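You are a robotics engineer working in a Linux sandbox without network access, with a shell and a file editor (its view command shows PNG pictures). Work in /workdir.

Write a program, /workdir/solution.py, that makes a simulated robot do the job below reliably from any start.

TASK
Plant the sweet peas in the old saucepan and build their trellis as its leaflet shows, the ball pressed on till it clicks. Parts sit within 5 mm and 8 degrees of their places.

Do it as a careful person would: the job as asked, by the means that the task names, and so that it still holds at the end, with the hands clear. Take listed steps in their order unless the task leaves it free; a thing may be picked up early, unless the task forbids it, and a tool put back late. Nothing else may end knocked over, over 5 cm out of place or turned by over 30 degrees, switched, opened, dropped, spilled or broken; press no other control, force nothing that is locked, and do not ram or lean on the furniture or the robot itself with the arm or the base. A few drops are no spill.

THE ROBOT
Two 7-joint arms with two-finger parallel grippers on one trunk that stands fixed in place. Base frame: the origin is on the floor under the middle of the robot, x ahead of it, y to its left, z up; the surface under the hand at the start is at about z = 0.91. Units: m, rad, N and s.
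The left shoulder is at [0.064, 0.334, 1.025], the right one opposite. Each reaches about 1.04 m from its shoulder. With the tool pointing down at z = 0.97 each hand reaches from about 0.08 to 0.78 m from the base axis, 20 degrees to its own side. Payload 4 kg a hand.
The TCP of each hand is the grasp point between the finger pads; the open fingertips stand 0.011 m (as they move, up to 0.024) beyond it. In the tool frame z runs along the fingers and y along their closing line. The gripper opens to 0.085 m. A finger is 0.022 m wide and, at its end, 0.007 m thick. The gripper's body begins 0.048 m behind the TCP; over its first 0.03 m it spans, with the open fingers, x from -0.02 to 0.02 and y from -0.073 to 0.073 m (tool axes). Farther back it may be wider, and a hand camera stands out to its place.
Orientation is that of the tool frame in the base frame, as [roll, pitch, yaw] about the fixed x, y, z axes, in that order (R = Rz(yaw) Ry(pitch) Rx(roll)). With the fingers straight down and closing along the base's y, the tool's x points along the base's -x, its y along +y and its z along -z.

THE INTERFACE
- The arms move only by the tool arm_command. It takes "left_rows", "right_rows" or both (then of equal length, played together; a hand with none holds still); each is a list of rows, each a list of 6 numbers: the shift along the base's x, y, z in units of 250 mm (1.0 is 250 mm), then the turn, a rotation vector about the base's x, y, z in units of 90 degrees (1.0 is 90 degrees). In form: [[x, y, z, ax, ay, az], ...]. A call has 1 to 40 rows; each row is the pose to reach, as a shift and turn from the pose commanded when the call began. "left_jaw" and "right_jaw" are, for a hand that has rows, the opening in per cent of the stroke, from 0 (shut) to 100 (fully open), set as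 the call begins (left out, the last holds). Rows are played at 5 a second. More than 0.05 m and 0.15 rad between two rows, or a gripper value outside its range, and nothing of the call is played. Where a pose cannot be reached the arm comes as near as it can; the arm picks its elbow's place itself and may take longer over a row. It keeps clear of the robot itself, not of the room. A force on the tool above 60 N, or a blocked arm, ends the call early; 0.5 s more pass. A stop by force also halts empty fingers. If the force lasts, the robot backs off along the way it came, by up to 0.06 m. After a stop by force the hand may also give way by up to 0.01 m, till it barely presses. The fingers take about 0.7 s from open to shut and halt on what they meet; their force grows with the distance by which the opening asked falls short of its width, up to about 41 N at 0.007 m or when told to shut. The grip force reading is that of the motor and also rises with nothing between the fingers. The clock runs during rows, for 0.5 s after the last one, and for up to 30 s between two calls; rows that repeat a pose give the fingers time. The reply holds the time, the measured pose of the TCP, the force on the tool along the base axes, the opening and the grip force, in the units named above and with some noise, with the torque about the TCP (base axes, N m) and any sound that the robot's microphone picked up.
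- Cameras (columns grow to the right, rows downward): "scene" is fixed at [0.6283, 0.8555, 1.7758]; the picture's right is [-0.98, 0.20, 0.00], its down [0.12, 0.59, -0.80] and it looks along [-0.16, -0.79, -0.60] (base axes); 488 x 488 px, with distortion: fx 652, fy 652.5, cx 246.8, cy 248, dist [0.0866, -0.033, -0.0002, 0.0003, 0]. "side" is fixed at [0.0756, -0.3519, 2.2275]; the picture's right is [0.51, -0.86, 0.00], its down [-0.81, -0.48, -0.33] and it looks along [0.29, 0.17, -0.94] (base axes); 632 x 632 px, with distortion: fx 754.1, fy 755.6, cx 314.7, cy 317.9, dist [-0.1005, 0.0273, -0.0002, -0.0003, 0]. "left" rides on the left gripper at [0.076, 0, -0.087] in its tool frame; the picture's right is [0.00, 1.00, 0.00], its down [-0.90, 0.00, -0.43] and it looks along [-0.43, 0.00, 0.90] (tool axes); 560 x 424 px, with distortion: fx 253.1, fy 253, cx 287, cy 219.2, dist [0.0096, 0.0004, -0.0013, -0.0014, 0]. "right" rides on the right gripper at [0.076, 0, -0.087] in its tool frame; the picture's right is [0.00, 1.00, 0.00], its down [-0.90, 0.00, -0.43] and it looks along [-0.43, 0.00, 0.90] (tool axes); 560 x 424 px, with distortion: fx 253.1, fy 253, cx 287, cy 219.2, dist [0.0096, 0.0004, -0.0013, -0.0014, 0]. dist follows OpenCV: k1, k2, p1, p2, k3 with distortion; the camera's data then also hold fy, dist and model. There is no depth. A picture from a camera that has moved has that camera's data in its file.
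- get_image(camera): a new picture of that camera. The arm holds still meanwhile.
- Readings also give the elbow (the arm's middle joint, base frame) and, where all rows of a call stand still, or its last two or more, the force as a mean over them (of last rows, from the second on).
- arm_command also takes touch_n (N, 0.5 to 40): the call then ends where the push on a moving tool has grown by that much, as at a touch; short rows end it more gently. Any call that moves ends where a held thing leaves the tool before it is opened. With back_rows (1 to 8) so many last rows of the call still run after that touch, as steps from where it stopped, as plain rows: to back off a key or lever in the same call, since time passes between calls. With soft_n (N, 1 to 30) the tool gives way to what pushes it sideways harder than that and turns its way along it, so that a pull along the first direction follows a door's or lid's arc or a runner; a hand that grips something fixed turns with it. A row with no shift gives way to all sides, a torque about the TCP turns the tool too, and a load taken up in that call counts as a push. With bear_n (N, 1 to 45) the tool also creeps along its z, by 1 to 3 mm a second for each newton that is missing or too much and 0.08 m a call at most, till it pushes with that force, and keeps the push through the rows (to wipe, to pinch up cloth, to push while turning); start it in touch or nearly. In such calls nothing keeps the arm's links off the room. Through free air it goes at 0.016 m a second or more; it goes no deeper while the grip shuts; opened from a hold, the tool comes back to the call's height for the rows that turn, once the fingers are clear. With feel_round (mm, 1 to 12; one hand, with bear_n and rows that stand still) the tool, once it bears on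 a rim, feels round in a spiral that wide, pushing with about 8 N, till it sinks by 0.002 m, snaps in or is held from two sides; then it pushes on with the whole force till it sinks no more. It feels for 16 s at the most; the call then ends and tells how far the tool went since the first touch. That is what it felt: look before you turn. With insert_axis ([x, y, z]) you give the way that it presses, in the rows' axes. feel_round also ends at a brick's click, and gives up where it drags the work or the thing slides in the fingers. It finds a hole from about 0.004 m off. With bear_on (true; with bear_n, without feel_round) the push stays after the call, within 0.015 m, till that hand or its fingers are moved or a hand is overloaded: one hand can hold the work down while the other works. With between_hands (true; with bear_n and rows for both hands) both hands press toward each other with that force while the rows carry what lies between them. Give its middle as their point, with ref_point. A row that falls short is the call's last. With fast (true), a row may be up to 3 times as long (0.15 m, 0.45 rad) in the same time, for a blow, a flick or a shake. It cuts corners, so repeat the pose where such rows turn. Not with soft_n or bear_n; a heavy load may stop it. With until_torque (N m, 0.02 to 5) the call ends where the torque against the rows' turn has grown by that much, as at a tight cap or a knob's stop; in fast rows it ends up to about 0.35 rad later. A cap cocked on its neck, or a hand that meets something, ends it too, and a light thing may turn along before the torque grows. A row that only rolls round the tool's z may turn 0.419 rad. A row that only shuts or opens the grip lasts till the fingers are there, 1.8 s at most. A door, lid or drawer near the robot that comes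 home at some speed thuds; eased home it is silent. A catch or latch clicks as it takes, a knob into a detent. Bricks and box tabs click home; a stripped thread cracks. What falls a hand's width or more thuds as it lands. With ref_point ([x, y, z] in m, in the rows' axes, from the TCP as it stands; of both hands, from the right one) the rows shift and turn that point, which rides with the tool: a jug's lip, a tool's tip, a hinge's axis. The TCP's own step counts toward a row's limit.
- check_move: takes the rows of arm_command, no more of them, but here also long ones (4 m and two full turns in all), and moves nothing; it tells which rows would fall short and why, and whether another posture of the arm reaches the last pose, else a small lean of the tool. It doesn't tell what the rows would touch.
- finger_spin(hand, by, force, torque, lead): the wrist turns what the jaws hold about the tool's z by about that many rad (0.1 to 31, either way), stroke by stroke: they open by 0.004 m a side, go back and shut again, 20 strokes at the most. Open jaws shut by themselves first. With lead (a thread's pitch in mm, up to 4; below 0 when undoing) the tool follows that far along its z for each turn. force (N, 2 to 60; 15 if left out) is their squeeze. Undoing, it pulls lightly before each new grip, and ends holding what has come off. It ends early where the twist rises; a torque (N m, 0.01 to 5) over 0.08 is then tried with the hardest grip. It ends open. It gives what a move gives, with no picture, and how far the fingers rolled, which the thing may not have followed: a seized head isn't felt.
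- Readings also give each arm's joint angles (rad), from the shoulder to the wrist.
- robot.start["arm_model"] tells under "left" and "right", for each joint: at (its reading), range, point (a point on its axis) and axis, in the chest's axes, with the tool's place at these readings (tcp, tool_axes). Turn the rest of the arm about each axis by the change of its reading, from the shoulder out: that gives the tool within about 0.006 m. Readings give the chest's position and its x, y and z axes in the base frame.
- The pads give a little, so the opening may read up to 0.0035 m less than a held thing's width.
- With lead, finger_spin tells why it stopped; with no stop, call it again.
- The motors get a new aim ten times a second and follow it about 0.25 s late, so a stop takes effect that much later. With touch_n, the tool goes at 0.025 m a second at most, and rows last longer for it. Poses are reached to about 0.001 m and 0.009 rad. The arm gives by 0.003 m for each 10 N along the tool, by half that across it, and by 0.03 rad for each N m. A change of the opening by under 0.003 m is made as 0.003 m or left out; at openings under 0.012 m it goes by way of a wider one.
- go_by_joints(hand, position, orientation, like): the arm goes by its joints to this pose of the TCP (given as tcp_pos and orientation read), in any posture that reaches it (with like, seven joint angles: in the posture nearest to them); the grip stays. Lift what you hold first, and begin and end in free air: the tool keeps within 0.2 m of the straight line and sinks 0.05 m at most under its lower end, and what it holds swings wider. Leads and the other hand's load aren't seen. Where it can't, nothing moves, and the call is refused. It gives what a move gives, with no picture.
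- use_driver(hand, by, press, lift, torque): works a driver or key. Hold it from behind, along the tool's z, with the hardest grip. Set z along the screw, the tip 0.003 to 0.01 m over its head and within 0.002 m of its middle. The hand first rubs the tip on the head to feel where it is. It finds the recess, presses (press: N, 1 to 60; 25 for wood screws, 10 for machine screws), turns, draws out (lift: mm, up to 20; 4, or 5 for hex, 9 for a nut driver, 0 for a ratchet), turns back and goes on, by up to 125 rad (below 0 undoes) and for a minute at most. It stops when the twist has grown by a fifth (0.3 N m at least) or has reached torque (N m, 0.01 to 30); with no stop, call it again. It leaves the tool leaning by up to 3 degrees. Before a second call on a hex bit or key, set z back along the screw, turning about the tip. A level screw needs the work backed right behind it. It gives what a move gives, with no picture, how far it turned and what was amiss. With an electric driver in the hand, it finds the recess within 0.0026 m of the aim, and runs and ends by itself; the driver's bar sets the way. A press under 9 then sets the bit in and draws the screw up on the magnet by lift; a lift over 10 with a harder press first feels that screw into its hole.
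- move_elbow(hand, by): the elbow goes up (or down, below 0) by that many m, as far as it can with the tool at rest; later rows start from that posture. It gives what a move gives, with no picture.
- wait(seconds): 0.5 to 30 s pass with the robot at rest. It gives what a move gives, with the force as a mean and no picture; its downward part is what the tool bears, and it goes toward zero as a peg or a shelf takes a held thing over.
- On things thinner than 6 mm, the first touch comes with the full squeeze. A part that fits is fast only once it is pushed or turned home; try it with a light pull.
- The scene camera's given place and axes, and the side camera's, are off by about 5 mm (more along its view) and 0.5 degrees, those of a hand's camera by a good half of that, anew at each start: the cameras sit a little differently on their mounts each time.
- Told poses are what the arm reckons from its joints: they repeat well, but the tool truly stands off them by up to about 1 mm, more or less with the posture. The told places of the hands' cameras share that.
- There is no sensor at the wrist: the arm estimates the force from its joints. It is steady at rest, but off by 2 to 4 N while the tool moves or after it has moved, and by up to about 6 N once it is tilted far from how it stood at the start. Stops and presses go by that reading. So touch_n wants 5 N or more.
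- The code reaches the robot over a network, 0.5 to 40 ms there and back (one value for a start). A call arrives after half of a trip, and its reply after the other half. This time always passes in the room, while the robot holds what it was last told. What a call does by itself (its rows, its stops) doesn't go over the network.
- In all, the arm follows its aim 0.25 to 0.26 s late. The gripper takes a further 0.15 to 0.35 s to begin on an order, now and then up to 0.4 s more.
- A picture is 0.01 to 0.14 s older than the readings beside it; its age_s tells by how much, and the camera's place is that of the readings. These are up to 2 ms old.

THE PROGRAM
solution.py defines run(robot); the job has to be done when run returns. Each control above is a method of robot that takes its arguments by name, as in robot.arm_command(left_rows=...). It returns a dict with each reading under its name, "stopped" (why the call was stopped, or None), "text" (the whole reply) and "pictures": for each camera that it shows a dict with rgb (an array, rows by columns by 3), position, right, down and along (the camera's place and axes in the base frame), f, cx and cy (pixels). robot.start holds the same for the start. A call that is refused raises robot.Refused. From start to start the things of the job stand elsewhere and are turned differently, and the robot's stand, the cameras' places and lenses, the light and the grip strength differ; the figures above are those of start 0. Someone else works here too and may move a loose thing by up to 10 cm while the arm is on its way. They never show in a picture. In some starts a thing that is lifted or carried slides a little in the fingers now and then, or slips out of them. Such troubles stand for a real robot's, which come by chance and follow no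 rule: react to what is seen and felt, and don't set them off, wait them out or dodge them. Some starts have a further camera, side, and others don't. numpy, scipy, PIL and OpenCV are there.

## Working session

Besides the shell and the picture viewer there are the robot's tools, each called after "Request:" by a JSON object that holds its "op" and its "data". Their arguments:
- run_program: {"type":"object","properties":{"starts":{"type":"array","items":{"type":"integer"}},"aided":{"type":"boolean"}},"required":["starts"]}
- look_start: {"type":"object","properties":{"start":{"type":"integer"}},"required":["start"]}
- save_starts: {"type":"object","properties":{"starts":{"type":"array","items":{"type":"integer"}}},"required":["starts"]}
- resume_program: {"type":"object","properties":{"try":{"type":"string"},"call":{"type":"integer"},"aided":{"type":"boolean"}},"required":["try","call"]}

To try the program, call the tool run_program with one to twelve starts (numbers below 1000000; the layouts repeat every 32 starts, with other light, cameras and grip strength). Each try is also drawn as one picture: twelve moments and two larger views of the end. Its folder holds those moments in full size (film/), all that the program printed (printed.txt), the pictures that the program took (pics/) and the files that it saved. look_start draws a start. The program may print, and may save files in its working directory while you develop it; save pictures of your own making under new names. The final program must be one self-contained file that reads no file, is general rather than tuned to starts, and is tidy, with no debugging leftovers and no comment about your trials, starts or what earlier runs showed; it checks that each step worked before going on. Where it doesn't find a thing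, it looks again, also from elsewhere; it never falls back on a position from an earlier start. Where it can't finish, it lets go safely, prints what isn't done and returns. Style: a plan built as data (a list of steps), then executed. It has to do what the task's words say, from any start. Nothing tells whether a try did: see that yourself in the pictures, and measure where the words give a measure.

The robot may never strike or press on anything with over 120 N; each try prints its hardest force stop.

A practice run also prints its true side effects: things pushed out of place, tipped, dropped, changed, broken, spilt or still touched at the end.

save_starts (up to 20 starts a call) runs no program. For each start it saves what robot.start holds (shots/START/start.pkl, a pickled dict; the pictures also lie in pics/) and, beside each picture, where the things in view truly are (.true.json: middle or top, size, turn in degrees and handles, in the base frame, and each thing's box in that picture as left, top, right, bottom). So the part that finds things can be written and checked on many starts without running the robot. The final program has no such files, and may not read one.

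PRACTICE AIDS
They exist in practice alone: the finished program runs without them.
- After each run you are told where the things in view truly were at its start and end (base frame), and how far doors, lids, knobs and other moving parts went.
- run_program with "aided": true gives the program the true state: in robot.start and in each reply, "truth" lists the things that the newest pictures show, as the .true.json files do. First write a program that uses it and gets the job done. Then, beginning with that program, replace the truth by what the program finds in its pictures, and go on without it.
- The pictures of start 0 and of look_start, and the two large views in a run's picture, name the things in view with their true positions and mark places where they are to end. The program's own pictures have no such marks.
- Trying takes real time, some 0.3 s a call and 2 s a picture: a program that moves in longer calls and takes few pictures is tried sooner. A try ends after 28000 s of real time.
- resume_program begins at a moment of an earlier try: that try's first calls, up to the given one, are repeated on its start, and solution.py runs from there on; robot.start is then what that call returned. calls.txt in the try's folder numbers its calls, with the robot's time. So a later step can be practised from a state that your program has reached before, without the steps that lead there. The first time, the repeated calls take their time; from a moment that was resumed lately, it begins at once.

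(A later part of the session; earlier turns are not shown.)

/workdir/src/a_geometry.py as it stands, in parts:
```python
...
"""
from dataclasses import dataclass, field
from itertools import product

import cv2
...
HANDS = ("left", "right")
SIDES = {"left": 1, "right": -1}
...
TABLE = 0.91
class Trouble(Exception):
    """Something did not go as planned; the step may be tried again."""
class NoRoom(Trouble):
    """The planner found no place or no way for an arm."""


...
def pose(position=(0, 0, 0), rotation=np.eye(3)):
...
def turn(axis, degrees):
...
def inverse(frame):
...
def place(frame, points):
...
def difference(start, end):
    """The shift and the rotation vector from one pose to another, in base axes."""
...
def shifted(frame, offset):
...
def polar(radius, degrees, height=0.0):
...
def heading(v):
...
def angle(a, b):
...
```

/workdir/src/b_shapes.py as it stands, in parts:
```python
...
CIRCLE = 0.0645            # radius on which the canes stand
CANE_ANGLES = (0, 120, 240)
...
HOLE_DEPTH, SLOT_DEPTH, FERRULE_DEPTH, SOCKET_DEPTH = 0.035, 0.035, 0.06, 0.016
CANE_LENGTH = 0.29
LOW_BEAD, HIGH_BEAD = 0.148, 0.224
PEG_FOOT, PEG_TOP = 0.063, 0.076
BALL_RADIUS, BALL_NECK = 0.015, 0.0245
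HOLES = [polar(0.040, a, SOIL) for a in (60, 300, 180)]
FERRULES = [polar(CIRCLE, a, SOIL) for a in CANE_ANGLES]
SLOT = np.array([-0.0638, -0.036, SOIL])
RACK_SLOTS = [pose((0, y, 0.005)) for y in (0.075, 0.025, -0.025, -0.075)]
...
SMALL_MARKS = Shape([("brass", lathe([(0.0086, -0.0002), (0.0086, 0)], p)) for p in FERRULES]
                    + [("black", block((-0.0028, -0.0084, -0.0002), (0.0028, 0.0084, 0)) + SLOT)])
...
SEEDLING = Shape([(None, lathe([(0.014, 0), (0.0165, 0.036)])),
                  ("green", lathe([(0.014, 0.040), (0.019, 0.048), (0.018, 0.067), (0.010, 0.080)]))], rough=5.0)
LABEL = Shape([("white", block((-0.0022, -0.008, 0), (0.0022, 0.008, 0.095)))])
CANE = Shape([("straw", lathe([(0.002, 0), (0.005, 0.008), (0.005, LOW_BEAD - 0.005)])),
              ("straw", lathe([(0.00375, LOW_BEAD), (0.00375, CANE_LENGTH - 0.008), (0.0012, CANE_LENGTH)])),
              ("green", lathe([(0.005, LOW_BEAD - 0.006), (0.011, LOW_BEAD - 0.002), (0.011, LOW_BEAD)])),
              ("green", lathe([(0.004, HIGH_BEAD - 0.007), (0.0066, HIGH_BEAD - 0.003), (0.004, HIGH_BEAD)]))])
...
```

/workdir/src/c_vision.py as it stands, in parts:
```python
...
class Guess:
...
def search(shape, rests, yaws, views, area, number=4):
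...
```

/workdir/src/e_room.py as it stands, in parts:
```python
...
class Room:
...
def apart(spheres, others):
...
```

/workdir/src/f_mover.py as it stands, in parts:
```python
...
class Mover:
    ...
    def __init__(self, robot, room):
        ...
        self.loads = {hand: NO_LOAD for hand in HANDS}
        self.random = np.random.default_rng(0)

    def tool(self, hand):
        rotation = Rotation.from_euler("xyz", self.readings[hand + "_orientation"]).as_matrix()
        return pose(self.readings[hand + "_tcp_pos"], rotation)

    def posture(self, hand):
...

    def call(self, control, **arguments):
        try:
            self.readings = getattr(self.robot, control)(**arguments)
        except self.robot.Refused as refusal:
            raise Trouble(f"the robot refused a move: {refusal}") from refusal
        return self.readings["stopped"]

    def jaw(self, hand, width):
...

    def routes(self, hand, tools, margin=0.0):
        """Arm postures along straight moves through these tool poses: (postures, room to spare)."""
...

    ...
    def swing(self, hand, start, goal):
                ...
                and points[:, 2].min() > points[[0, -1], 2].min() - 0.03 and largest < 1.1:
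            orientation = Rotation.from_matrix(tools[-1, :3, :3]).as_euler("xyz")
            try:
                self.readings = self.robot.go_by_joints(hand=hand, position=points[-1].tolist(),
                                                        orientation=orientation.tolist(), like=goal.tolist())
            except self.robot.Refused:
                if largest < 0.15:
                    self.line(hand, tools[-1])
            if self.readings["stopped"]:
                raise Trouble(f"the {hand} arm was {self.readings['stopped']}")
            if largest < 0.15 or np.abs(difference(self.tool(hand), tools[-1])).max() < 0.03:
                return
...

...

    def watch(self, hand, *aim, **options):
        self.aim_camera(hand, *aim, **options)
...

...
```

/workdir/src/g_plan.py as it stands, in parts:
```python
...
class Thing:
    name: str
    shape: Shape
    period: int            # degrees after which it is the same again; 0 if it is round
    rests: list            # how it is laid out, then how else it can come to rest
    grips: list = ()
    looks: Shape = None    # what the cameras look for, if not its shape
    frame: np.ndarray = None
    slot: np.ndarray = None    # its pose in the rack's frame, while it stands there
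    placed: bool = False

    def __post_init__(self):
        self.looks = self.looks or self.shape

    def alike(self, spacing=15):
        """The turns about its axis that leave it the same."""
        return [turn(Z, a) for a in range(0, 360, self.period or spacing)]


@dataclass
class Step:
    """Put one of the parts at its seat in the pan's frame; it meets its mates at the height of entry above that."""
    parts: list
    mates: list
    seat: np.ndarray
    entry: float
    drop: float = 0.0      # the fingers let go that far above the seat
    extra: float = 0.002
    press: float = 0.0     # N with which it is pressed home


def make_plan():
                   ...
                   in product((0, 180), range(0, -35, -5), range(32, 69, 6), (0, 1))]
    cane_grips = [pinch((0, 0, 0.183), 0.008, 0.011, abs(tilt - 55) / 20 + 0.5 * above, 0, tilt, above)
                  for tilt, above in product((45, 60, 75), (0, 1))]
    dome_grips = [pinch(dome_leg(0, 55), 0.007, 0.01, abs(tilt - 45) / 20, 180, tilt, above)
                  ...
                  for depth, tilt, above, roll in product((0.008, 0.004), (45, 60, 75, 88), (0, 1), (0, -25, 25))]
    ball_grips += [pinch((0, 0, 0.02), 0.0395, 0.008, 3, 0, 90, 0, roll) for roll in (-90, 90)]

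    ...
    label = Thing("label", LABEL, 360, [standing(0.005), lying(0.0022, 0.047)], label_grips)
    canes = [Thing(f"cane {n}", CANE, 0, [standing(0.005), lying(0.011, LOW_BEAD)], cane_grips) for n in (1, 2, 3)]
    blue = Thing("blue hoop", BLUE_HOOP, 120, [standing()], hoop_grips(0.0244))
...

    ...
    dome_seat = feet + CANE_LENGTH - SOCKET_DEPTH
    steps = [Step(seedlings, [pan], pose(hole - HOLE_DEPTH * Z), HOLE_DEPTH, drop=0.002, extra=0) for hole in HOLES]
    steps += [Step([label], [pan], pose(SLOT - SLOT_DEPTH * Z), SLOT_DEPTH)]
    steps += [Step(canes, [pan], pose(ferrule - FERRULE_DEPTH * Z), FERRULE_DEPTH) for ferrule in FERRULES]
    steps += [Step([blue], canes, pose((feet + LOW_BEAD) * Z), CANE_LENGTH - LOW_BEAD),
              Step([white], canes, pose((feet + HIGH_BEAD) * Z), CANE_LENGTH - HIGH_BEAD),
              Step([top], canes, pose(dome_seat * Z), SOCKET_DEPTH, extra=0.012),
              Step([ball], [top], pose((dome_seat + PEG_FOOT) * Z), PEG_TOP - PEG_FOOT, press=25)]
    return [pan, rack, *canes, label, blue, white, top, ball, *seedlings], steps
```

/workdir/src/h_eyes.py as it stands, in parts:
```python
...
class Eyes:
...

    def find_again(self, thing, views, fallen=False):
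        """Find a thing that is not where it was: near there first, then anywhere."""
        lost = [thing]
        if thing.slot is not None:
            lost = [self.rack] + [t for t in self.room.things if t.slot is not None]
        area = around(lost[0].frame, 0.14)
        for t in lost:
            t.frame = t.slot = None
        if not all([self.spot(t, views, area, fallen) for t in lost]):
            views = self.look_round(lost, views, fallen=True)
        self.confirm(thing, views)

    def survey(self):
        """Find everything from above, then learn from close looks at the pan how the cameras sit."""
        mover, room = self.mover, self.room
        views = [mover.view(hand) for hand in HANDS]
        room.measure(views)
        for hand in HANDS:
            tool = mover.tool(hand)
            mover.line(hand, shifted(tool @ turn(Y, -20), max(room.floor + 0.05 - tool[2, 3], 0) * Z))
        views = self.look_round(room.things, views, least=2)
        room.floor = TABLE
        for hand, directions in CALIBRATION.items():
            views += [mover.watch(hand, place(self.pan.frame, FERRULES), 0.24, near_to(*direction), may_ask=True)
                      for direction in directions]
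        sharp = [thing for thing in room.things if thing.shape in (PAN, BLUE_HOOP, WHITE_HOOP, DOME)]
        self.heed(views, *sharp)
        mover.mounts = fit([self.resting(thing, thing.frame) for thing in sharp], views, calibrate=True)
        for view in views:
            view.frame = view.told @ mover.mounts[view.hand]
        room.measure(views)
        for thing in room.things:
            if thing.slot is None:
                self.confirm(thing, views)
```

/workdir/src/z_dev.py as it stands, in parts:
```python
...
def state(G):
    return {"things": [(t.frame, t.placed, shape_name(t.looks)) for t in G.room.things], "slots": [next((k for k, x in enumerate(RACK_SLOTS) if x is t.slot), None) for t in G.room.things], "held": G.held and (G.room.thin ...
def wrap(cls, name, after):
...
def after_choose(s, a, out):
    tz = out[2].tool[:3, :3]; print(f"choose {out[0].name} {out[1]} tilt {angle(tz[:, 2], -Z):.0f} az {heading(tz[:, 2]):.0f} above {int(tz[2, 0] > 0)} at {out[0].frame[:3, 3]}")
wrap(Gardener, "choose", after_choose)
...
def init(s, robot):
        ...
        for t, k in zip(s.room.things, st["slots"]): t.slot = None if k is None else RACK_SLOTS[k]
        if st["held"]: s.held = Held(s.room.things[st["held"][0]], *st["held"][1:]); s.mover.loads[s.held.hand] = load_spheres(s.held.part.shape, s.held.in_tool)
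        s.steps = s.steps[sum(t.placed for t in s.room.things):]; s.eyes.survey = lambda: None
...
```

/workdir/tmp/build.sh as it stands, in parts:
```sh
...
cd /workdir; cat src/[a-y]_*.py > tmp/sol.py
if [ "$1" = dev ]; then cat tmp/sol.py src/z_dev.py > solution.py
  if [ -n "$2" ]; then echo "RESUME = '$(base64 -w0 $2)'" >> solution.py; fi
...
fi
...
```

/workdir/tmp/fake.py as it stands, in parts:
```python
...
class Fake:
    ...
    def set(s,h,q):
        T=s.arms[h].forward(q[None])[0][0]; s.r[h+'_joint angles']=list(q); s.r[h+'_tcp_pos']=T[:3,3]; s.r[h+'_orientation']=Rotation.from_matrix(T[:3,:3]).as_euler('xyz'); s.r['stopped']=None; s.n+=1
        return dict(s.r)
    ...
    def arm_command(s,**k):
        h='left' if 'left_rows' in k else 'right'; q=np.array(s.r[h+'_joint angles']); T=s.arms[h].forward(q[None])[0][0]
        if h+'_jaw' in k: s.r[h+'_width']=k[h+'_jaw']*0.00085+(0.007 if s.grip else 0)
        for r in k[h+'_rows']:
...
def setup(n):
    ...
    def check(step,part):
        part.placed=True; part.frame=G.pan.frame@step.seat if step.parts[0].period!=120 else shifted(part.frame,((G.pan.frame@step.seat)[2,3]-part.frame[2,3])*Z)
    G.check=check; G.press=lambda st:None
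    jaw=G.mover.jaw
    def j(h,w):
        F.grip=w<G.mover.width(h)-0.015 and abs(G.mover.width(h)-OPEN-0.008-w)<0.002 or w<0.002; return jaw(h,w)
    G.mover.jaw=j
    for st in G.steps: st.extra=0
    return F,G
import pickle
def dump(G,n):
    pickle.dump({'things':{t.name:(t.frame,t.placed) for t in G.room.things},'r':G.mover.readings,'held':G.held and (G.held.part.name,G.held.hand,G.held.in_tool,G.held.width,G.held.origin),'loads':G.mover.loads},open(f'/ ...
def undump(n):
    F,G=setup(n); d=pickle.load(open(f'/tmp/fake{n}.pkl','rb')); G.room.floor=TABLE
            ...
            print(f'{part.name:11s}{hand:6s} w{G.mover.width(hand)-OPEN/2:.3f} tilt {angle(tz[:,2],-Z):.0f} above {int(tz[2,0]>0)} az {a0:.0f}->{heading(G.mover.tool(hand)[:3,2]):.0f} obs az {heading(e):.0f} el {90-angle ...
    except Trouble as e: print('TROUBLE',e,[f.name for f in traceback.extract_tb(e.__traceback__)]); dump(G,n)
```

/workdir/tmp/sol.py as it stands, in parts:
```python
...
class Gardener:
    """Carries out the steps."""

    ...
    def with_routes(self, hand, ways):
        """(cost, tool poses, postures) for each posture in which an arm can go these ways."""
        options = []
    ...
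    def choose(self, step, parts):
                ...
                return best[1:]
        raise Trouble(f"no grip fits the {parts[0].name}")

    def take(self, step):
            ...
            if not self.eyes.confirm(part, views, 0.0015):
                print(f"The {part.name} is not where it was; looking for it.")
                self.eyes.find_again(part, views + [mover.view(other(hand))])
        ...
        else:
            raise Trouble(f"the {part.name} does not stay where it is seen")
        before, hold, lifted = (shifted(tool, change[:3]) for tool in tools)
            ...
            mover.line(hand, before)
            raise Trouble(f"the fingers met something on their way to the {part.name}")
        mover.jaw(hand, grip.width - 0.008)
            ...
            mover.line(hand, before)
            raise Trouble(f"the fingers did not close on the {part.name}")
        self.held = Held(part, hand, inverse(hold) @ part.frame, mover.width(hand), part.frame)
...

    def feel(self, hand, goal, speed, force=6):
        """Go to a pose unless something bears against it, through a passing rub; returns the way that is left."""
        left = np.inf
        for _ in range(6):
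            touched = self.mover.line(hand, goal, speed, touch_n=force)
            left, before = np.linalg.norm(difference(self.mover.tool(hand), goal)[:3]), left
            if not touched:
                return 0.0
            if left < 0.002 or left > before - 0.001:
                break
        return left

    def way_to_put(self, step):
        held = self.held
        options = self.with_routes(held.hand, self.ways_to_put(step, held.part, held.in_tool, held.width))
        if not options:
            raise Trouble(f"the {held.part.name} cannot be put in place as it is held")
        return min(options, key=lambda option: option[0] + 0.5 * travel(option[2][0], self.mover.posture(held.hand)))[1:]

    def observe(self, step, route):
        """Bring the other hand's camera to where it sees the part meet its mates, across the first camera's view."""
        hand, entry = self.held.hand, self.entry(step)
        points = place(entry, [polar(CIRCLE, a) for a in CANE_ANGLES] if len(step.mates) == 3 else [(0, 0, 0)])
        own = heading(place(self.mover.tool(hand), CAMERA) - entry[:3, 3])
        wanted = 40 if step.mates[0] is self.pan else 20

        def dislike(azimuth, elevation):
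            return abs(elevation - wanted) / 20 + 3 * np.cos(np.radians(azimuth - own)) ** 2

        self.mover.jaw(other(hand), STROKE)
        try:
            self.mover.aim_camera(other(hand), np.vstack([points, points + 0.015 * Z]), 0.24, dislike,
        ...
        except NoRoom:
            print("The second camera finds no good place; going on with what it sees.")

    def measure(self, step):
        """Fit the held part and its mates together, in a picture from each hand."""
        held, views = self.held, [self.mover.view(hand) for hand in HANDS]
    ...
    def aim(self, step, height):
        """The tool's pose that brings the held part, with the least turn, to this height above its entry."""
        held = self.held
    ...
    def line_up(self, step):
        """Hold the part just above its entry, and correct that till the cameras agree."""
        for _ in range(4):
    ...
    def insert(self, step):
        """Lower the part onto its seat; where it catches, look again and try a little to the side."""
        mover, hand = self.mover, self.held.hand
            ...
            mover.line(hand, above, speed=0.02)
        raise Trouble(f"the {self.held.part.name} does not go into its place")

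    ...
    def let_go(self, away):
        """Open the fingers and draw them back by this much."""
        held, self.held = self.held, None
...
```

View /workdir/runs/019_start2/film.png

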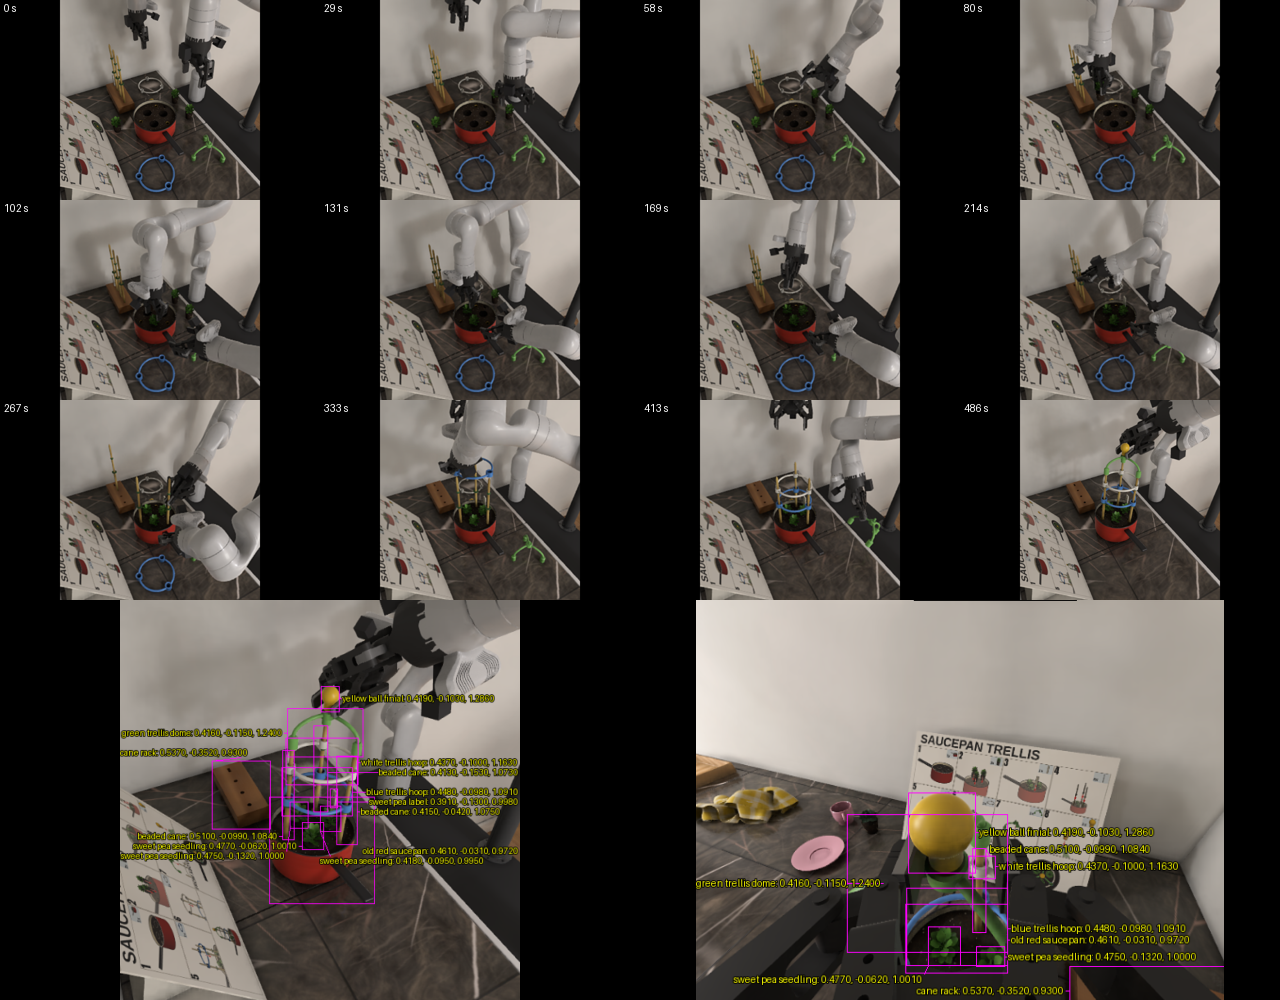

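```bash
cd /workdir; cp -r src /tmp/src_bak1; cat > src/i_job.py <<'E'


# ---------------------------------------------------------------- the job

OPEN = 0.014              # how much wider than a part the fingers open
BACK = pose((0, 0, -0.045))
IN_FINGERS = (0.004, 0.001, 0.004, 0.02, 0.08, 0.04)       # how a part may slide and turn, in the tool's axes
NUDGES = [np.zeros(3)] * 2 + [polar(0.0012, a) for a in (0, 180, 90, 270)]
TRIES = 8


@dataclass
class Held:
    part: Thing
    hand: str
    in_tool: np.ndarray
    width: float
    slot: np.ndarray       # where it stood in the rack, if it did


class Planner:
    """Chooses hands, grips and ways. A way is its cost and a list of tool poses."""

    def __init__(self, mover, room):
        self.mover, self.room = mover, room
        self.pan, self.rack = room.things[:2]

    def hand_gap(self, tools, at_tool, ignore=()):
        return self.room.gap(carry(along(tools, 0.012), at_tool), ignore).min()

    def ways_to_take(self, part, grip, lift):
        """Before the part, at it, and lifted."""
        opened, shut = hand_spheres(grip.width + OPEN), hand_spheres(grip.width)
        for same in part.alike():
            hold = part.frame @ same @ grip.tool
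            if hold[2, 2] > 0.05 or self.room.gap(carry(hold[None], opened)) < 0:
                continue
            for before in (hold @ BACK, shifted(hold, 0.07 * Z)):
                tools = [before, hold, shifted(hold, lift * Z)]
                spare = min(self.hand_gap(tools[:1], opened) - 0.002, self.hand_gap(tools[:2], opened),
                            self.hand_gap(tools[1:], shut, [part]))
                if spare > 0:
                    yield 150 * max(0.006 - spare, 0), tools
                    break

    def ways_to_put(self, part, in_tool, width, target):
        """High over the target, at its entry, seated, and let go."""
        opened, shut = hand_spheres(width + OPEN / 2), hand_spheres(width)
        for frame in target.entries:
            entry = frame @ inverse(in_tool)
            high, seated = shifted(entry, target.hover * Z), shifted(entry, -target.depth * Z)
            if seated[2, 2] > 0.3 or self.room.gap(carry(seated[None], opened), [part]) < 0:
                continue
            spare = min(self.hand_gap([high], shut, [part]) - 0.002, self.hand_gap([high, seated], shut, [part]))
            stood, part.frame = part.frame, seated @ in_tool
            for away in (seated @ BACK, shifted(seated, 0.07 * Z)):
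                leaving = min(self.hand_gap([away], opened) - 0.002, self.hand_gap([seated, away], opened))
                if leaving > 0:
                    break
            part.frame = stood
            if min(spare, leaving) > 0:
                yield 150 * max(0.006 - min(spare, leaving), 0), [high, entry, seated, away]

    def with_routes(self, hand, ways):
        """(cost, tool poses, postures) for each posture in which an arm can go these ways."""
        options = []
        for cost, tools in ways:
            across = max(-SIDES[hand] * place(tools[1], -0.2 * Z)[1], 0)
            options += [(cost + 5 * across + 40 * max(0.03 - room, 0), tools, route)
                        for route, room in zip(*self.mover.routes(hand, tools))]
        return options

    def choose(self, part, target, lift, leeway):
        """The best hand, grip and way of taking a part such that it can be put at a target, or None."""
        self.room.leeway, best = leeway, (np.inf,)
        for grip in sorted(part.grips, key=lambda grip: grip.cost):
            if grip.cost + 0.8 > best[0]:
                break
            takes = list(self.ways_to_take(part, grip, lift))
            puts = list(self.ways_to_put(part, inverse(grip.tool), grip.width, target)) if takes else []
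            for hand in HANDS if puts else ():
                first = self.with_routes(hand, takes)
                second = self.with_routes(hand, puts) if first else []
                ends = np.array([route[0] for _, _, route in second])
                for cost, tools, route in first if second else ():
                    total = grip.cost + cost + 0.25 * travel(route[0], self.mover.posture(hand)) \
                        + np.min([option[0] for option in second] + 0.5 * travel(ends, route[-1])) \
                        + 1.5 * part.failures.count(hand)
                    best = min(best, (total, hand, grip, tools, route), key=lambda option: option[0])
        return best[1:] or None

    def way_to_put(self, held, target):
        """The best tool poses and postures for putting the held part at a target."""
        for self.room.leeway in [leeway for leeway in LEEWAYS if leeway >= self.room.leeway]:
            options = self.with_routes(held.hand, self.ways_to_put(held.part, held.in_tool, held.width, target))
            if options:
                here = self.mover.posture(held.hand)
                return min(options, key=lambda option: option[0] + 0.5 * travel(option[2][0], here))[1:]
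        raise NoRoom(f"the {held.part.name} cannot be put there as it is held")

    def in_pan(self, step, part):
        """The step's seat as a target."""
        entry, low = step.entry_pose(self.pan), step.mates[0] is self.pan
        return Target([entry @ same for same in part.alike()], step.entry - max(step.drop, 0), 0.06 if low else 0.035)

    def aside(self, part, slot):
        """A target where a part can wait: its slot in the rack, or else the most open spot of the table."""
        if slot is not None:
            return Target([self.rack.frame @ slot @ pose(SLOT_DEPTH * Z) @ same for same in part.alike()], SLOT_DEPTH, 0.02)
        room = self.room
        spots = np.array(list(product(np.arange(max(0.28, room.back - 0.33), room.back - 0.13, 0.01),
                                      np.arange(room.wall + 0.14, room.wall + 0.66, 0.01))))
        others = np.vstack([place(t.frame, t.shape.sparse) for t in room.things if t is not part and t.frame is not None])
        spot = spots[cKDTree(others[:, :2]).query(spots)[0].argmax()]
        rest = part.rests[-1 if part.shape in (CANE, LABEL) else 0]
        return Target([pose((*spot, 0)) @ turn(Z, yaw) @ rest @ same for yaw in range(0, 360, 20)
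                       for same in (part.alike(30) if rest[2, 2] < 0.9 else [np.eye(4)])], 0.0, 0.06)


class Gardener:
    """Carries out the steps."""

    def __init__(self, robot):
        self.room = Room()
        self.room.things, self.steps = make_plan()
        self.pan = self.room.things[0]
        self.mover = Mover(robot, self.room)
        self.eyes = Eyes(self.mover, self.room)
        self.planner = Planner(self.mover, self.room)
        self.held = None

    def choose(self, step):
        """The part for a step and how to take it; also whether it has to be put aside and taken anew."""
        planner = self.planner
        parts = sorted((part for part in step.parts if not part.placed),
                       key=lambda part: np.linalg.norm((part.frame - self.pan.frame)[:2, 3]))
        for (leeway, aside), part in product([(0, False), (0.002, False), (0, True), (0.004, False), (0.004, True)], parts):
            target = planner.aside(part, None) if aside else planner.in_pan(step, part)
            stuck = np.linalg.norm((part.frame - step.entry_pose(self.pan))[:2, 3]) < 0.015
            lift = max(0.042, (step.entry_pose(self.pan) - part.frame)[2, 3] + 0.01) if stuck else 0.042
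            choice = planner.choose(part, target, lift, leeway)
            if choice:
                return (part, aside, *choice)
        raise Trouble(f"no grip fits the {parts[0].name}")

    def take(self, step):
        """Pick up a part for this step; tells whether it can be put in place from this grip."""
        mover = self.mover
        for _ in range(5):
            part, aside, hand, grip, tools, route = self.choose(step)
            part.failures.append(hand)
            mover.jaw(hand, grip.width + OPEN)
            mover.go(hand, route)
            part.failures.pop()
            expected, views = part.frame, [mover.view(hand)]
            if not self.eyes.confirm(part, views, 0.0015):
                print(f"The {part.name} is not where it was; looking for it.")
                self.eyes.find_again(part, views + [mover.view(other(hand))])
                continue
            change = difference(tools[1], part.frame @ inverse(expected) @ tools[1])
            if np.linalg.norm(change[:3]) < 0.005:
                break
        else:
            raise Trouble(f"the {part.name} does not stay where it is seen")
        before, hold, lifted = (shifted(tool, change[:3]) for tool in tools)
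        mover.line(hand, before)
        if mover.feel(hand, hold, 0.025, 8) > 0.002:
            mover.line(hand, before)
            raise Trouble(f"the fingers met something on their way to the {part.name}")
        mover.jaw(hand, grip.width - 0.008 if part.shape is SEEDLING else 0)
        if abs(mover.width(hand) - grip.width) > 0.004:
            mover.jaw(hand, grip.width + OPEN)
            mover.line(hand, before)
            raise Trouble(f"the fingers did not close on the {part.name}")
        self.held = Held(part, hand, inverse(hold) @ part.frame, mover.width(hand), part.slot)
        mover.take_load(hand, load_spheres(part.shape, self.held.in_tool))
        part.frame = part.slot = None
        mover.line(hand, lifted, speed=0.04)
        return not aside

    def observe(self, step, route):
        """Bring the other hand's camera to where it sees the part meet its mates, across the first camera's view."""
        hand, entry = self.held.hand, step.entry_pose(self.pan)
        points = place(entry, [polar(CIRCLE, a) for a in CANE_ANGLES] if len(step.mates) == 3 else [(0, 0, 0)])
        own = heading(place(self.mover.tool(hand), CAMERA) - entry[:3, 3])
        wanted = 40 if step.mates[0] is self.pan else 20

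        def dislike(azimuth, elevation):
            return abs(elevation - wanted) / 20 + 3 * np.cos(np.radians(azimuth - own)) ** 2

        self.mover.jaw(other(hand), STROKE)
        try:
            self.mover.aim_camera(other(hand), np.vstack([points, points + 0.015 * Z]), 0.24, dislike,
                                  np.vstack(self.mover.bulk(hand, route)))
        except NoRoom:
            print("The second camera finds no good place; going on with what it sees.")

    def measure(self, mates):
        """Fit the held part and its mates together, in a picture from each hand."""
        held, views = self.held, [self.mover.view(hand) for hand in HANDS]
        tool = self.mover.tool(held.hand)
        self.eyes.heed(views, *mates)
        part = Guess(held.part.looks, tool @ held.in_tool, IN_FINGERS, tool)
        guesses = [Guess(mate.looks, mate.frame, (0.002, 0.002, 0.0005, *[0.002 if mate is self.pan else 0.015] * 2, 0.02))
                   for mate in mates]
        fit([part] + guesses, views)
        held.in_tool = inverse(tool) @ part.frame
        self.mover.loads[held.hand] = load_spheres(held.part.shape, held.in_tool)
        if guesses and max(guess.quality for guess in guesses) < 0.3:
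            self.eyes.find_again(self.pan, views)
            raise Trouble("the saucepan was not where it had been")
        for mate, guess in zip(mates, guesses):
            mate.frame = guess.frame

    def aim(self, step, height):
        """The tool's pose that brings the held part, with the least turn, to this height above its entry."""
        held = self.held
        entry, now = step.entry_pose(self.pan), self.mover.tool(held.hand) @ held.in_tool
        same = max(held.part.alike(1), key=lambda same: np.trace(now[:3, :3].T @ (entry @ same)[:3, :3]))
        return shifted(entry @ same @ inverse(held.in_tool), height * Z)

    def line_up(self, step):
        """Hold the part just above its entry, and correct that till the cameras agree."""
        for _ in range(4):
            self.mover.line(self.held.hand, self.aim(step, 0.01), speed=0.05)
            self.measure(step.mates)
            if np.linalg.norm(difference(self.mover.tool(self.held.hand), self.aim(step, 0.01))[:2]) < 0.0012:
                break

    def insert(self, step):
        """Lower the part onto its seat; where it catches, look again and try a little to the side."""
        mover, hand = self.mover, self.held.hand
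        mover.snapped = False
        for nudge in NUDGES:
            self.line_up(step)
            above, inside, seated = (shifted(self.aim(step, height), nudge) for height in (0.004, -0.007, step.drop - step.entry))
            mover.line(hand, above, speed=0.02)
            if mover.feel(hand, inside, 0.006) < 0.003:
                if self.press(seated) if step.snaps else mover.feel(hand, seated, 0.02) < 0.006:
                    return
            self.measure(step.mates)
            mover.line(hand, shifted(mover.tool(hand), (above - mover.tool(hand))[2, 3] * Z), speed=0.02)
        raise Trouble(f"the {self.held.part.name} does not go into its place")

    def press(self, seated):
        """Press the held part on, harder each time, and ease off again; tells whether it snapped."""
        mover, hand = self.mover, self.held.hand
        for force in (16, 22):
            goal = shifted(seated, -0.0009 * force * Z)
            if not mover.snapped and not mover.line(hand, goal, speed=0.008, touch_n=force):
                mover.line(hand, shifted(mover.tool(hand), (mover.tool(hand) - goal)[:3, 3]), speed=0.02)
        return mover.snapped

    def let_go(self, away):
        """Open the fingers and draw them back by this much."""
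        mover, held = self.mover, self.held
        mover.line(held.hand, shifted(mover.tool(held.hand), 0.001 * Z), speed=0.005)
        held.part.frame, self.held = mover.tool(held.hand) @ held.in_tool, None
        mover.take_load(held.hand, NO_LOAD)
        mover.jaw(held.hand, held.width + OPEN / 2)
        goal = shifted(mover.tool(held.hand), away)
        if mover.feel(held.hand, goal, 0.025, 8) > 0.01:
            mover.jaw(held.hand, held.width + 2 * OPEN)
            mover.feel(held.hand, goal, 0.025, 8)

    def put(self, step):
        part = self.held.part
        (_, _, seated, away), route = self.planner.way_to_put(self.held, self.planner.in_pan(step, part))
        self.mover.go(self.held.hand, route)
        self.observe(step, route)
        self.measure(step.mates)
        self.insert(step)
        self.let_go((away - seated)[:3, 3])
        return part

    def put_aside(self):
        """Set the held part down, so that it can be taken anew."""
        mover, held = self.mover, self.held
        self.measure([])
        (_, entry, seated, away), route = self.planner.way_to_put(held, self.planner.aside(held.part, held.slot))
        mover.go(held.hand, route)
        mover.line(held.hand, shifted(entry, 0.01 * Z), speed=0.05)
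        if mover.feel(held.hand, shifted(seated, -0.002 * Z), 0.015) > 0.012:
            mover.line(held.hand, shifted(entry, 0.03 * Z), speed=0.05)
            held.slot = None
            raise Trouble(f"the {held.part.name} met something as it was put aside")
        self.let_go((away - seated)[:3, 3])
        held.part.slot = held.slot
        self.eyes.find_near(held.part, held.hand)

    def check(self, step, part):
        """Whether a part that was let go sits in its seat."""
        views = [self.mover.view(hand) for hand in HANDS]
        self.eyes.heed(views, part)
        guess = Guess(part.looks, shifted(part.frame, -max(step.drop, 0) * Z), (0.003, 0.003, 0.004, 0.04, 0.04, 0.05))
        fit([guess], views)
        part.frame, part.placed = guess.frame, True
        if part.shape is SEEDLING:
            self.pan.looks = SMALL_MARKS
        print("check", part.name, guess.quality, difference(self.pan.frame @ step.seat, part.frame))
        return True

    def note_slip(self):
        """Note that the held part has left the fingers, and find it again."""
        held, self.held = self.held, None
        self.mover.take_load(held.hand, NO_LOAD)
        self.mover.jaw(held.hand, held.width + OPEN / 2)
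        held.part.frame = self.mover.tool(held.hand) @ held.in_tool
        self.eyes.find_near(held.part, held.hand)

    def carry_out(self, step):
        """Do one step, and set right what goes wrong on the way."""
        well_held = slipped = False
        for _ in range(TRIES):
            try:
                if slipped:
                    slipped = False
                    self.note_slip()
                self.eyes.find_missing(self.held and self.held.part)
                if self.held and not well_held:
                    self.put_aside()
                if self.held or self.take(step):
                    well_held = not well_held
                    if self.check(step, self.put(step)):
                        return
            except Trouble as trouble:
                print(f"Trouble with step '{step.name}': {trouble}.")
                slipped = isinstance(trouble, Slipped)
        raise Trouble(f"step '{step.name}' keeps failing")

    def clear_away(self):
        """Set down what is still held, and take both hands away from the work."""
        for action in [self.put_aside] * bool(self.held) + [partial(self.mover.park, hand) for hand in HANDS]:
            try:
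                action()
            except Trouble as trouble:
                print(f"While clearing away: {trouble}.")

    def work(self):
        left = list(self.steps)
        try:
            self.eyes.survey()
            while left:
                self.carry_out(left[0])
                left.pop(0)
        except Trouble as trouble:
            print(f"Giving up: {trouble}.")
        self.clear_away()
        print("Not done: " + "; ".join(step.name for step in left) + "." if left else "All steps are done.")


def run(robot):
    Gardener(robot).work()
E
cd tmp; cat > e1.py <<'E'
from ed import sub
sub('a_geometry.py','''from dataclasses import dataclass, field
''','''from dataclasses import dataclass, field
from functools import partial
''')
sub('a_geometry.py','''    """The planner found no place or no way for an arm."""
''','''    """There is no place or no way for an arm."""


class Slipped(Trouble):
    """The held part has left the fingers."""
''')
sub('e_room.py','''MAST =''','''LEEWAYS = (0.0, 0.002, 0.004)
MAST =''')
sub('f_mover.py','''        self.random = np.random.default_rng(0)

    def tool(self, hand):
        rotation = Rotation.from_euler("xyz", self.readings[hand + "_orientation"]).as_matrix()
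        return pose(self.readings[hand + "_tcp_pos"], rotation)
''','''        self.least_widths = {hand: 0.0 for hand in HANDS}
        self.snapped = False
        self.random = np.random.default_rng(0)

    def tool(self, hand):
        rotation = Rotation.from_euler("xyz", self.readings[hand + "_orientation"]).as_matrix()
        return pose(self.readings[hand + "_tcp_pos"], rotation)
''')
sub('f_mover.py','''    def call(self, control, **arguments):
        try:
            self.readings = getattr(self.robot, control)(**arguments)
        except self.robot.Refused as refusal:
            raise Trouble(f"the robot refused a move: {refusal}") from refusal
        return self.readings["stopped"]
''','''    def take_load(self, hand, spheres):
        self.loads[hand] = spheres
        self.least_widths[hand] = self.width(hand) - 0.006 if len(spheres) else 0.0

    def call(self, control, **arguments):
        """Use a control of the robot; returns why it was stopped, if it was."""
        try:
            self.readings = getattr(self.robot, control)(**arguments)
        except self.robot.Refused as refusal:
            raise NoRoom(f"the robot refused a move: {refusal}") from refusal
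        self.snapped |= bool(re.search("heard:.*(snap|click)", self.readings["text"]))
        for hand in HANDS:
            if len(self.loads[hand]) and ("left the tool" in (self.readings["stopped"] or "")
                                          or self.width(hand) < self.least_widths[hand]):
                raise Slipped(f"the part slipped out of the {hand} hand")
        return self.readings["stopped"]
''')
sub('a_geometry.py','''from dataclasses import dataclass, field
''','''import re
import warnings
from dataclasses import dataclass, field
''')
sub('f_mover.py','''    def routes(self, hand, tools, margin=0.0):''','''    def feel(self, hand, goal, speed, force=6):
        """Go to a pose unless something bears against it, through a passing rub; returns the way that is left."""
        left = np.inf
        for _ in range(6):
            touched = self.line(hand, goal, speed, touch_n=force)
            left, before = np.linalg.norm(difference(self.tool(hand), goal)[:3]), left
            if not touched:
                return 0.0
            if left < 0.002 or left > before - 0.001:
                break
        return left

    def rise(self, hand, height):
        """Go straight up toward a height, as far as the arm and the room allow."""
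        arm, start, posture = self.arms[hand], self.tool(hand), self.posture(hand)[None]
        at_tool = np.vstack([hand_spheres(self.width(hand)), self.loads[hand]])
        others, goal = np.vstack([self.bulk(other(hand))[0], MAST]), start

        def spare(q):
            return min(self.room.gap(arm.spheres(q, at_tool))[0], apart(self.bulk(hand, q), others)[0])

        least = min(spare(posture), 0) - 0.002
        while goal[2, 3] < height:
            posture, (reached,) = arm.follow(posture, shifted(goal, 0.01 * Z))
            if not reached or arm.slack(posture) < 0.03 or spare(posture) < least:
                break
            goal = shifted(goal, 0.01 * Z)
        if goal is not start:
            self.line(hand, goal)

    def routes(self, hand, tools, margin=0.0):''')
sub('f_mover.py','''            orientation = Rotation.from_matrix(tools[-1, :3, :3]).as_euler("xyz")
            try:
                self.readings = self.robot.go_by_joints(hand=hand, position=points[-1].tolist(),
                                                        orientation=orientation.tolist(), like=goal.tolist())
            except self.robot.Refused:
                if largest < 0.15:
                    self.line(hand, tools[-1])
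            if self.readings["stopped"]:
                raise Trouble(f"the {hand} arm was {self.readings['stopped']}")
''','''            with warnings.catch_warnings():
                warnings.filterwarnings("ignore", "Gimbal lock")
                orientation = Rotation.from_matrix(tools[-1, :3, :3]).as_euler("xyz").tolist()
            try:
                stopped = self.call("go_by_joints", hand=hand, position=points[-1].tolist(), orientation=orientation,
                                    like=goal.tolist())
            except NoRoom:
                stopped = largest < 0.15 and self.line(hand, tools[-1])
            if stopped:
                raise Trouble(f"the {hand} arm was {stopped}")
''')
sub('f_mover.py','''    def watch(self, hand, *aim, **options):''','''    def park(self, hand):
        """Take a hand well clear of everything."""
        things = [np.c_[place(t.frame, t.shape.sparse[::10]), np.full((len(t.shape.sparse[::10]), 2), (0.05, 0))]
                  for t in self.room.things if t.frame is not None]
        if things and apart(self.bulk(hand), np.vstack(things)) < 0:
            self.make_way(hand, np.vstack(things))

    def watch(self, hand, *aim, **options):''')
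sub('g_plan.py','''    placed: bool = False
''','''    placed: bool = False
    failures: list = field(default_factory=list)    # the hands that found no way to it
''')
sub('g_plan.py','''    parts: list
    mates: list
    seat: np.ndarray
    entry: float
    drop: float = 0.0      # the fingers let go that far above the seat
    extra: float = 0.002
    press: float = 0.0     # N with which it is pressed home
''','''    name: str
    parts: list
    mates: list
    seat: np.ndarray
    entry: float
    drop: float = -0.002   # the fingers let go that far above the seat; below 0, they feel for it
    snaps: bool = False

    def entry_pose(self, pan):
        """Where the part has to be as it meets its mates."""
        nominal = pan.frame @ shifted(self.seat, self.entry * Z)
        if len(self.mates) == 3:
            tips = np.array([place(cane.frame, CANE_LENGTH * Z) for cane in self.mates])
            spokes = place(inverse(nominal), tips) - place(inverse(nominal), tips.mean(0))
            yaw = np.mean([(heading(spoke) + 60) % 120 - 60 for spoke in spokes])
            return pose(tips.mean(0), nominal[:3, :3]) @ turn(Z, yaw)
        return nominal if self.mates[0] is pan else self.mates[0].frame @ pose(PEG_TOP * Z)


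@dataclass
class Target:
    """Poses in which a part may arrive, how deep it sinks from there, and how high above them it is brought."""
    entries: list
    depth: float
    hover: float
''')
sub('g_plan.py','''    steps = [Step(seedlings, [pan], pose(hole - HOLE_DEPTH * Z), HOLE_DEPTH, drop=0.002, extra=0) for hole in HOLES]
    steps += [Step([label], [pan], pose(SLOT - SLOT_DEPTH * Z), SLOT_DEPTH)]
    steps += [Step(canes, [pan], pose(ferrule - FERRULE_DEPTH * Z), FERRULE_DEPTH) for ferrule in FERRULES]
    steps += [Step([blue], canes, pose((feet + LOW_BEAD) * Z), CANE_LENGTH - LOW_BEAD),
              Step([white], canes, pose((feet + HIGH_BEAD) * Z), CANE_LENGTH - HIGH_BEAD),
              Step([top], canes, pose(dome_seat * Z), SOCKET_DEPTH, extra=0.012),
              Step([ball], [top], pose((dome_seat + PEG_FOOT) * Z), PEG_TOP - PEG_FOOT, press=25)]
''','''    steps = [*(Step(f"plant seedling {n}", seedlings, [pan], pose(hole - HOLE_DEPTH * Z), HOLE_DEPTH, drop=0.002)
               for n, hole in enumerate(HOLES, 1)),
             Step("stand the label in its slot", [label], [pan], pose(SLOT - SLOT_DEPTH * Z), SLOT_DEPTH),
             *(Step(f"stand cane {n} in its ferrule", canes, [pan], pose(ferrule - FERRULE_DEPTH * Z), FERRULE_DEPTH)
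               for n, ferrule in enumerate(FERRULES, 1)),
             Step("slide on the blue hoop", [blue], canes, pose((feet + LOW_BEAD) * Z), CANE_LENGTH - LOW_BEAD),
             Step("slide on the white hoop", [white], canes, pose((feet + HIGH_BEAD) * Z), CANE_LENGTH - HIGH_BEAD),
             Step("set the dome on the canes", [top], canes, pose(dome_seat * Z), SOCKET_DEPTH),
             Step("press on the ball", [ball], [top], pose((dome_seat + PEG_FOOT) * Z), PEG_TOP - PEG_FOOT, snaps=True)]
''')
sub('g_plan.py','''    ball_grips += [''','''    ball_grips += [pinch((0, 0, BALL_NECK), 0.03, 0.008, 3, 0, 90, 0, 0)] + [''')
sub('g_plan.py','''    cane_grips = [pinch((0, 0, 0.183), 0.008, 0.011, abs(tilt - 55) / 20 + 0.5 * above, 0, tilt, above)
                  for tilt, above in product((45, 60, 75), (0, 1))]''','''    cane_grips = [pinch((0, 0, 0.183), 0.008, depth, abs(tilt - 55) / 20 + 0.5 * above + (depth < 0.01), 0, tilt, above)
                  for depth, tilt, above in product((0.011, 0.004), (45, 60, 75), (0, 1))]''')
sub('g_plan.py','''lying(0.011, LOW_BEAD)''','''lying(0.011, LOW_BEAD, 87)''')
sub('h_eyes.py','''    def find_again(self, thing, views, fallen=False):
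        """Find a thing that is not where it was: near there first, then anywhere."""
        lost = [thing]
        if thing.slot is not None:
            lost = [self.rack] + [t for t in self.room.things if t.slot is not None]
        area = around(lost[0].frame, 0.14)
        for t in lost:
            t.frame = t.slot = None
        if not all([self.spot(t, views, area, fallen) for t in lost]):
            views = self.look_round(lost, views, fallen=True)
        self.confirm(thing, views)
''','''    def find_again(self, thing, views, fallen=False):
        """Find a thing that is not where it was: near there first, then anywhere."""
        lost = [thing]
        if thing.slot is not None:
            lost = [self.rack] + [t for t in self.room.things if t.slot is not None]
        stood = lost[0].frame
        for hand in HANDS:
            if np.linalg.norm((self.mover.tool(hand) - stood)[:2, 3]) < 0.3:
                self.mover.rise(hand, TABLE + max(t.shape.high[2] for t in lost) + 0.08)
        try:
            views = views + [self.mover.watch(self.free_hand(stood[1, 3]), (*stood[:2, 3], TABLE + 0.05), 0.36,
                                              near_to(170, 70), ignore=lost, may_ask=True)]
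        except NoRoom as trouble:
            print(f"One look is left out: {trouble}.")
        for t in lost:
            t.frame = t.slot = None
        if not all([self.spot(t, views, around(stood, 0.15), fallen) for t in lost]):
            views = self.look_round(lost, views, fallen=True)
        if thing is self.pan:
            found, thing.frame = thing.frame, stood
            self.move(thing, found)
        self.confirm(thing, views)

    def find_near(self, part, hand):
        """Find a part that has just left a hand."""
        if part.slot is None:
            self.find_again(part, [self.mover.view(hand)], fallen=True)

    def find_missing(self, but):
        missing = [thing for thing in self.room.things if thing.frame is None and thing is not but]
        if missing:
            self.look_round(missing, fallen=True)

    def free_hand(self, y):
        """The hand on that side of the table, unless it holds something."""
        hand = HANDS[bool(y < -0.12)]
        return other(hand) if len(self.mover.loads[hand]) else hand
''')
sub('z_dev.py','''G.held.width, G.held.origin)''','''G.held.width, next((k for k, x in enumerate(RACK_SLOTS) if x is G.held.slot), None))''')
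sub('z_dev.py','''*st["held"][1:]); s.mover.loads[s.held.hand] = load_spheres(s.held.part.shape, s.held.in_tool)''','''*st["held"][1:4], None if st["held"][4] is None else RACK_SLOTS[st["held"][4]]); s.mover.take_load(s.held.hand, load_spheres(s.held.part.shape, s.held.in_tool))''')
sub('z_dev.py','''tz = out[2].tool[:3, :3]; print(f"choose {out[0].name} {out[1]} tilt''','''tz = out[3].tool[:3, :3]; print(f"choose {out[0].name} {out[2]} aside {out[1]} leeway {s.room.leeway} w {out[3].width} tilt''')
E
python e1.py; cd ..; bash tmp/build.sh; cd tmp; sed -i 's/G.held.width,G.held.origin)/G.held.width,None)/' fake.py; python - <<'E'
s=open('fake.py').read()
a=s.index("        for st in G.steps:\n            t0"); b=s.index("    except Trouble as e")
s=s[:a]+'''        for st in G.steps:
            t0=time.time(); s0=F.t; n0=F.n; G.cur=st
            if not [p for p in st.parts if not p.placed]: continue
            G.carry_out(st); print(f'{st.name:30s}',*G.log,f'cpu {time.time()-t0:.1f} sim {F.t-s0:.0f} calls {F.n-n0}'); G.log.clear()
        G.clear_away()
'''+s[b:]
s=s.replace("        part.placed=True; part.frame=G.pan.frame@step.seat if step.parts[0].period!=120 else shifted(part.frame,((G.pan.frame@step.seat)[2,3]-part.frame[2,3])*Z)\n","        part.placed=True; part.frame=G.pan.frame@step.seat if step.parts[0].period!=120 else shifted(part.frame,((G.pan.frame@step.seat)[2,3]-part.frame[2,3])*Z); return True\n")
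s=s.replace("G.press=lambda st:None","""G.press=lambda st:True; G.measure=lambda m:None; G.eyes.find_near=lambda *a:None; G.log=[]; ch=G.choose
    def choose(st):
        o=ch(st); tz=o[3].tool[:3,:3]; F.next=o[3].width; G.log.append(f'[{o[2]} aside {int(o[1])} lee {G.room.leeway} w {o[3].width} tilt {angle(tz[:,2],-Z):.0f} cost {o[3].cost:.1f}]'); return o
    G.choose=choose""")
s=s.replace("+(0.007 if s.grip else 0)","if not s.grip else s.next").replace("0.00085if","0.00085 if")
s=s.replace("    for st in G.steps: st.extra=0\n","")
s=s.replace("s.r['stopped']=None;","s.r['stopped']=None; s.r['text']='';")
s=s.replace("F.grip=w<G.mover.width(h)-0.015 and abs(G.mover.width(h)-OPEN-0.008-w)<0.002 or w<0.002","F.grip=abs(w-0.03)<1e-6 and F.next==0.038 or w<0.002")
open('fake.py','w').write(s)
E
export OMP_NUM_THREADS=1 OPENBLAS_NUM_THREADS=1; (timeout 500 python -u fake.py 0 11 > f1.txt 2>&1 &  timeout 500 python -u fake.py 1 > f2.txt 2>&1; wait); cat f1.txt f2.txt | cut -c1-200
```

```text
== 0 wall -0.499 back 0.665
survey cpu 5.6 sim 63 calls 22
plant seedling 1               [right aside 0 lee 0 w 0.038 tilt 0 cost 0.0] cpu 3.3 sim 32 calls 19
plant seedling 2               [right aside 0 lee 0 w 0.038 tilt 0 cost 0.0] cpu 3.1 sim 27 calls 18
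plant seedling 3               [right aside 0 lee 0 w 0.038 tilt 0 cost 0.0] cpu 3.7 sim 34 calls 21
stand the label in its slot    [right aside 0 lee 0.004 w 0.016 tilt 50 cost 1.5] cpu 7.6 sim 38 calls 23
stand cane 1 in its ferrule    [right aside 0 lee 0 w 0.008 tilt 60 cost 0.2] cpu 2.0 sim 26 calls 17
stand cane 2 in its ferrule    [right aside 0 lee 0 w 0.008 tilt 60 cost 0.2] cpu 1.8 sim 28 calls 18
stand cane 3 in its ferrule    [right aside 0 lee 0 w 0.008 tilt 60 cost 0.2] cpu 1.4 sim 25 calls 16
slide on the blue hoop         [left aside 0 lee 0 w 0.0244 tilt 50 cost 0.0] cpu 1.7 sim 36 calls 20
slide on the white hoop        [right aside 0 lee 0 w 0.0186 tilt 50 cost 0.0] cpu 3.9 sim 37 calls 21
set the dome on the canes      [right aside 0 lee 0 w 0.007 tilt 45 cost 0.0] cpu 1.2 sim 34 calls 20
press on the ball              [right aside 0 lee 0 w 0.03 tilt 88 cost 0.9] cpu 5.3 sim 31 calls 19
== 11 wall -0.599 back 0.613
survey cpu 5.9 sim 66 calls 26
plant seedling 1               [right aside 0 lee 0 w 0.038 tilt 0 cost 0.0] cpu 2.6 sim 32 calls 20
plant seedling 2               [right aside 0 lee 0 w 0.038 tilt 0 cost 0.0] cpu 2.5 sim 27 calls 19
plant seedling 3               [right aside 0 lee 0 w 0.038 tilt 0 cost 0.0] cpu 3.6 sim 31 calls 20
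stand the label in its slot    [right aside 0 lee 0 w 0.016 tilt 38 cost 0.2] cpu 1.8 sim 39 calls 23
stand cane 1 in its ferrule    [right aside 0 lee 0 w 0.008 tilt 60 cost 0.2] cpu 1.5 sim 29 calls 17
stand cane 2 in its ferrule    [right aside 0 lee 0 w 0.008 tilt 60 cost 0.2] cpu 2.0 sim 33 calls 21
stand cane 3 in its ferrule    [right aside 0 lee 0 w 0.008 tilt 45 cost 0.5] cpu 2.5 sim 35 calls 19
slide on the blue hoop         [left aside 0 lee 0 w 0.0244 tilt 50 cost 0.0] cpu 2.9 sim 41 calls 22
slide on the white hoop        [right aside 0 lee 0 w 0.0186 tilt 50 cost 0.0] cpu 3.4 sim 47 calls 23
set the dome on the canes      [right aside 0 lee 0 w 0.007 tilt 30 cost 0.8] cpu 1.7 sim 40 calls 22
press on the ball              [right aside 1 lee 0 w 0.0395 tilt 90 cost 3.0] [right aside 0 lee 0 w 0.03 tilt 88 cost 0.9] cpu 6.3 sim 67 calls 37
== 1 wall -0.549 back 0.715
survey cpu 5.5 sim 59 calls 22
plant seedling 1               [right aside 0 lee 0 w 0.038 tilt 0 cost 0.0] cpu 2.9 sim 38 calls 20
plant seedling 2               [right aside 0 lee 0 w 0.038 tilt 0 cost 0.0] cpu 3.4 sim 32 calls 20
plant seedling 3               [right aside 0 lee 0 w 0.038 tilt 0 cost 0.0] cpu 3.5 sim 31 calls 20
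stand the label in its slot    [right aside 0 lee 0 w 0.016 tilt 56 cost 1.6] cpu 6.1 sim 46 calls 25
stand cane 1 in its ferrule    [right aside 0 lee 0 w 0.008 tilt 60 cost 0.2] cpu 1.8 sim 26 calls 17
stand cane 2 in its ferrule    [right aside 0 lee 0 w 0.008 tilt 60 cost 0.2] cpu 2.0 sim 27 calls 18
stand cane 3 in its ferrule    [right aside 0 lee 0 w 0.008 tilt 60 cost 0.2] cpu 1.9 sim 27 calls 18
slide on the blue hoop         [left aside 1 lee 0 w 0.007 tilt 40 cost 1.0] [right aside 0 lee 0 w 0.0244 tilt 50 cost 0.0] cpu 16.9 sim 66 calls 37
slide on the white hoop        [right aside 0 lee 0 w 0.0186 tilt 40 cost 0.5] cpu 3.4 sim 35 calls 19
set the dome on the canes      [right aside 0 lee 0 w 0.007 tilt 45 cost 0.0] cpu 1.6 sim 33 calls 19
press on the ball              [right aside 0 lee 0 w 0.03 tilt 88 cost 0.9] cpu 3.6 sim 29 calls 19
```

```bash
cd /workdir; bash tmp/build.sh dev
```

```text
(no output)
```

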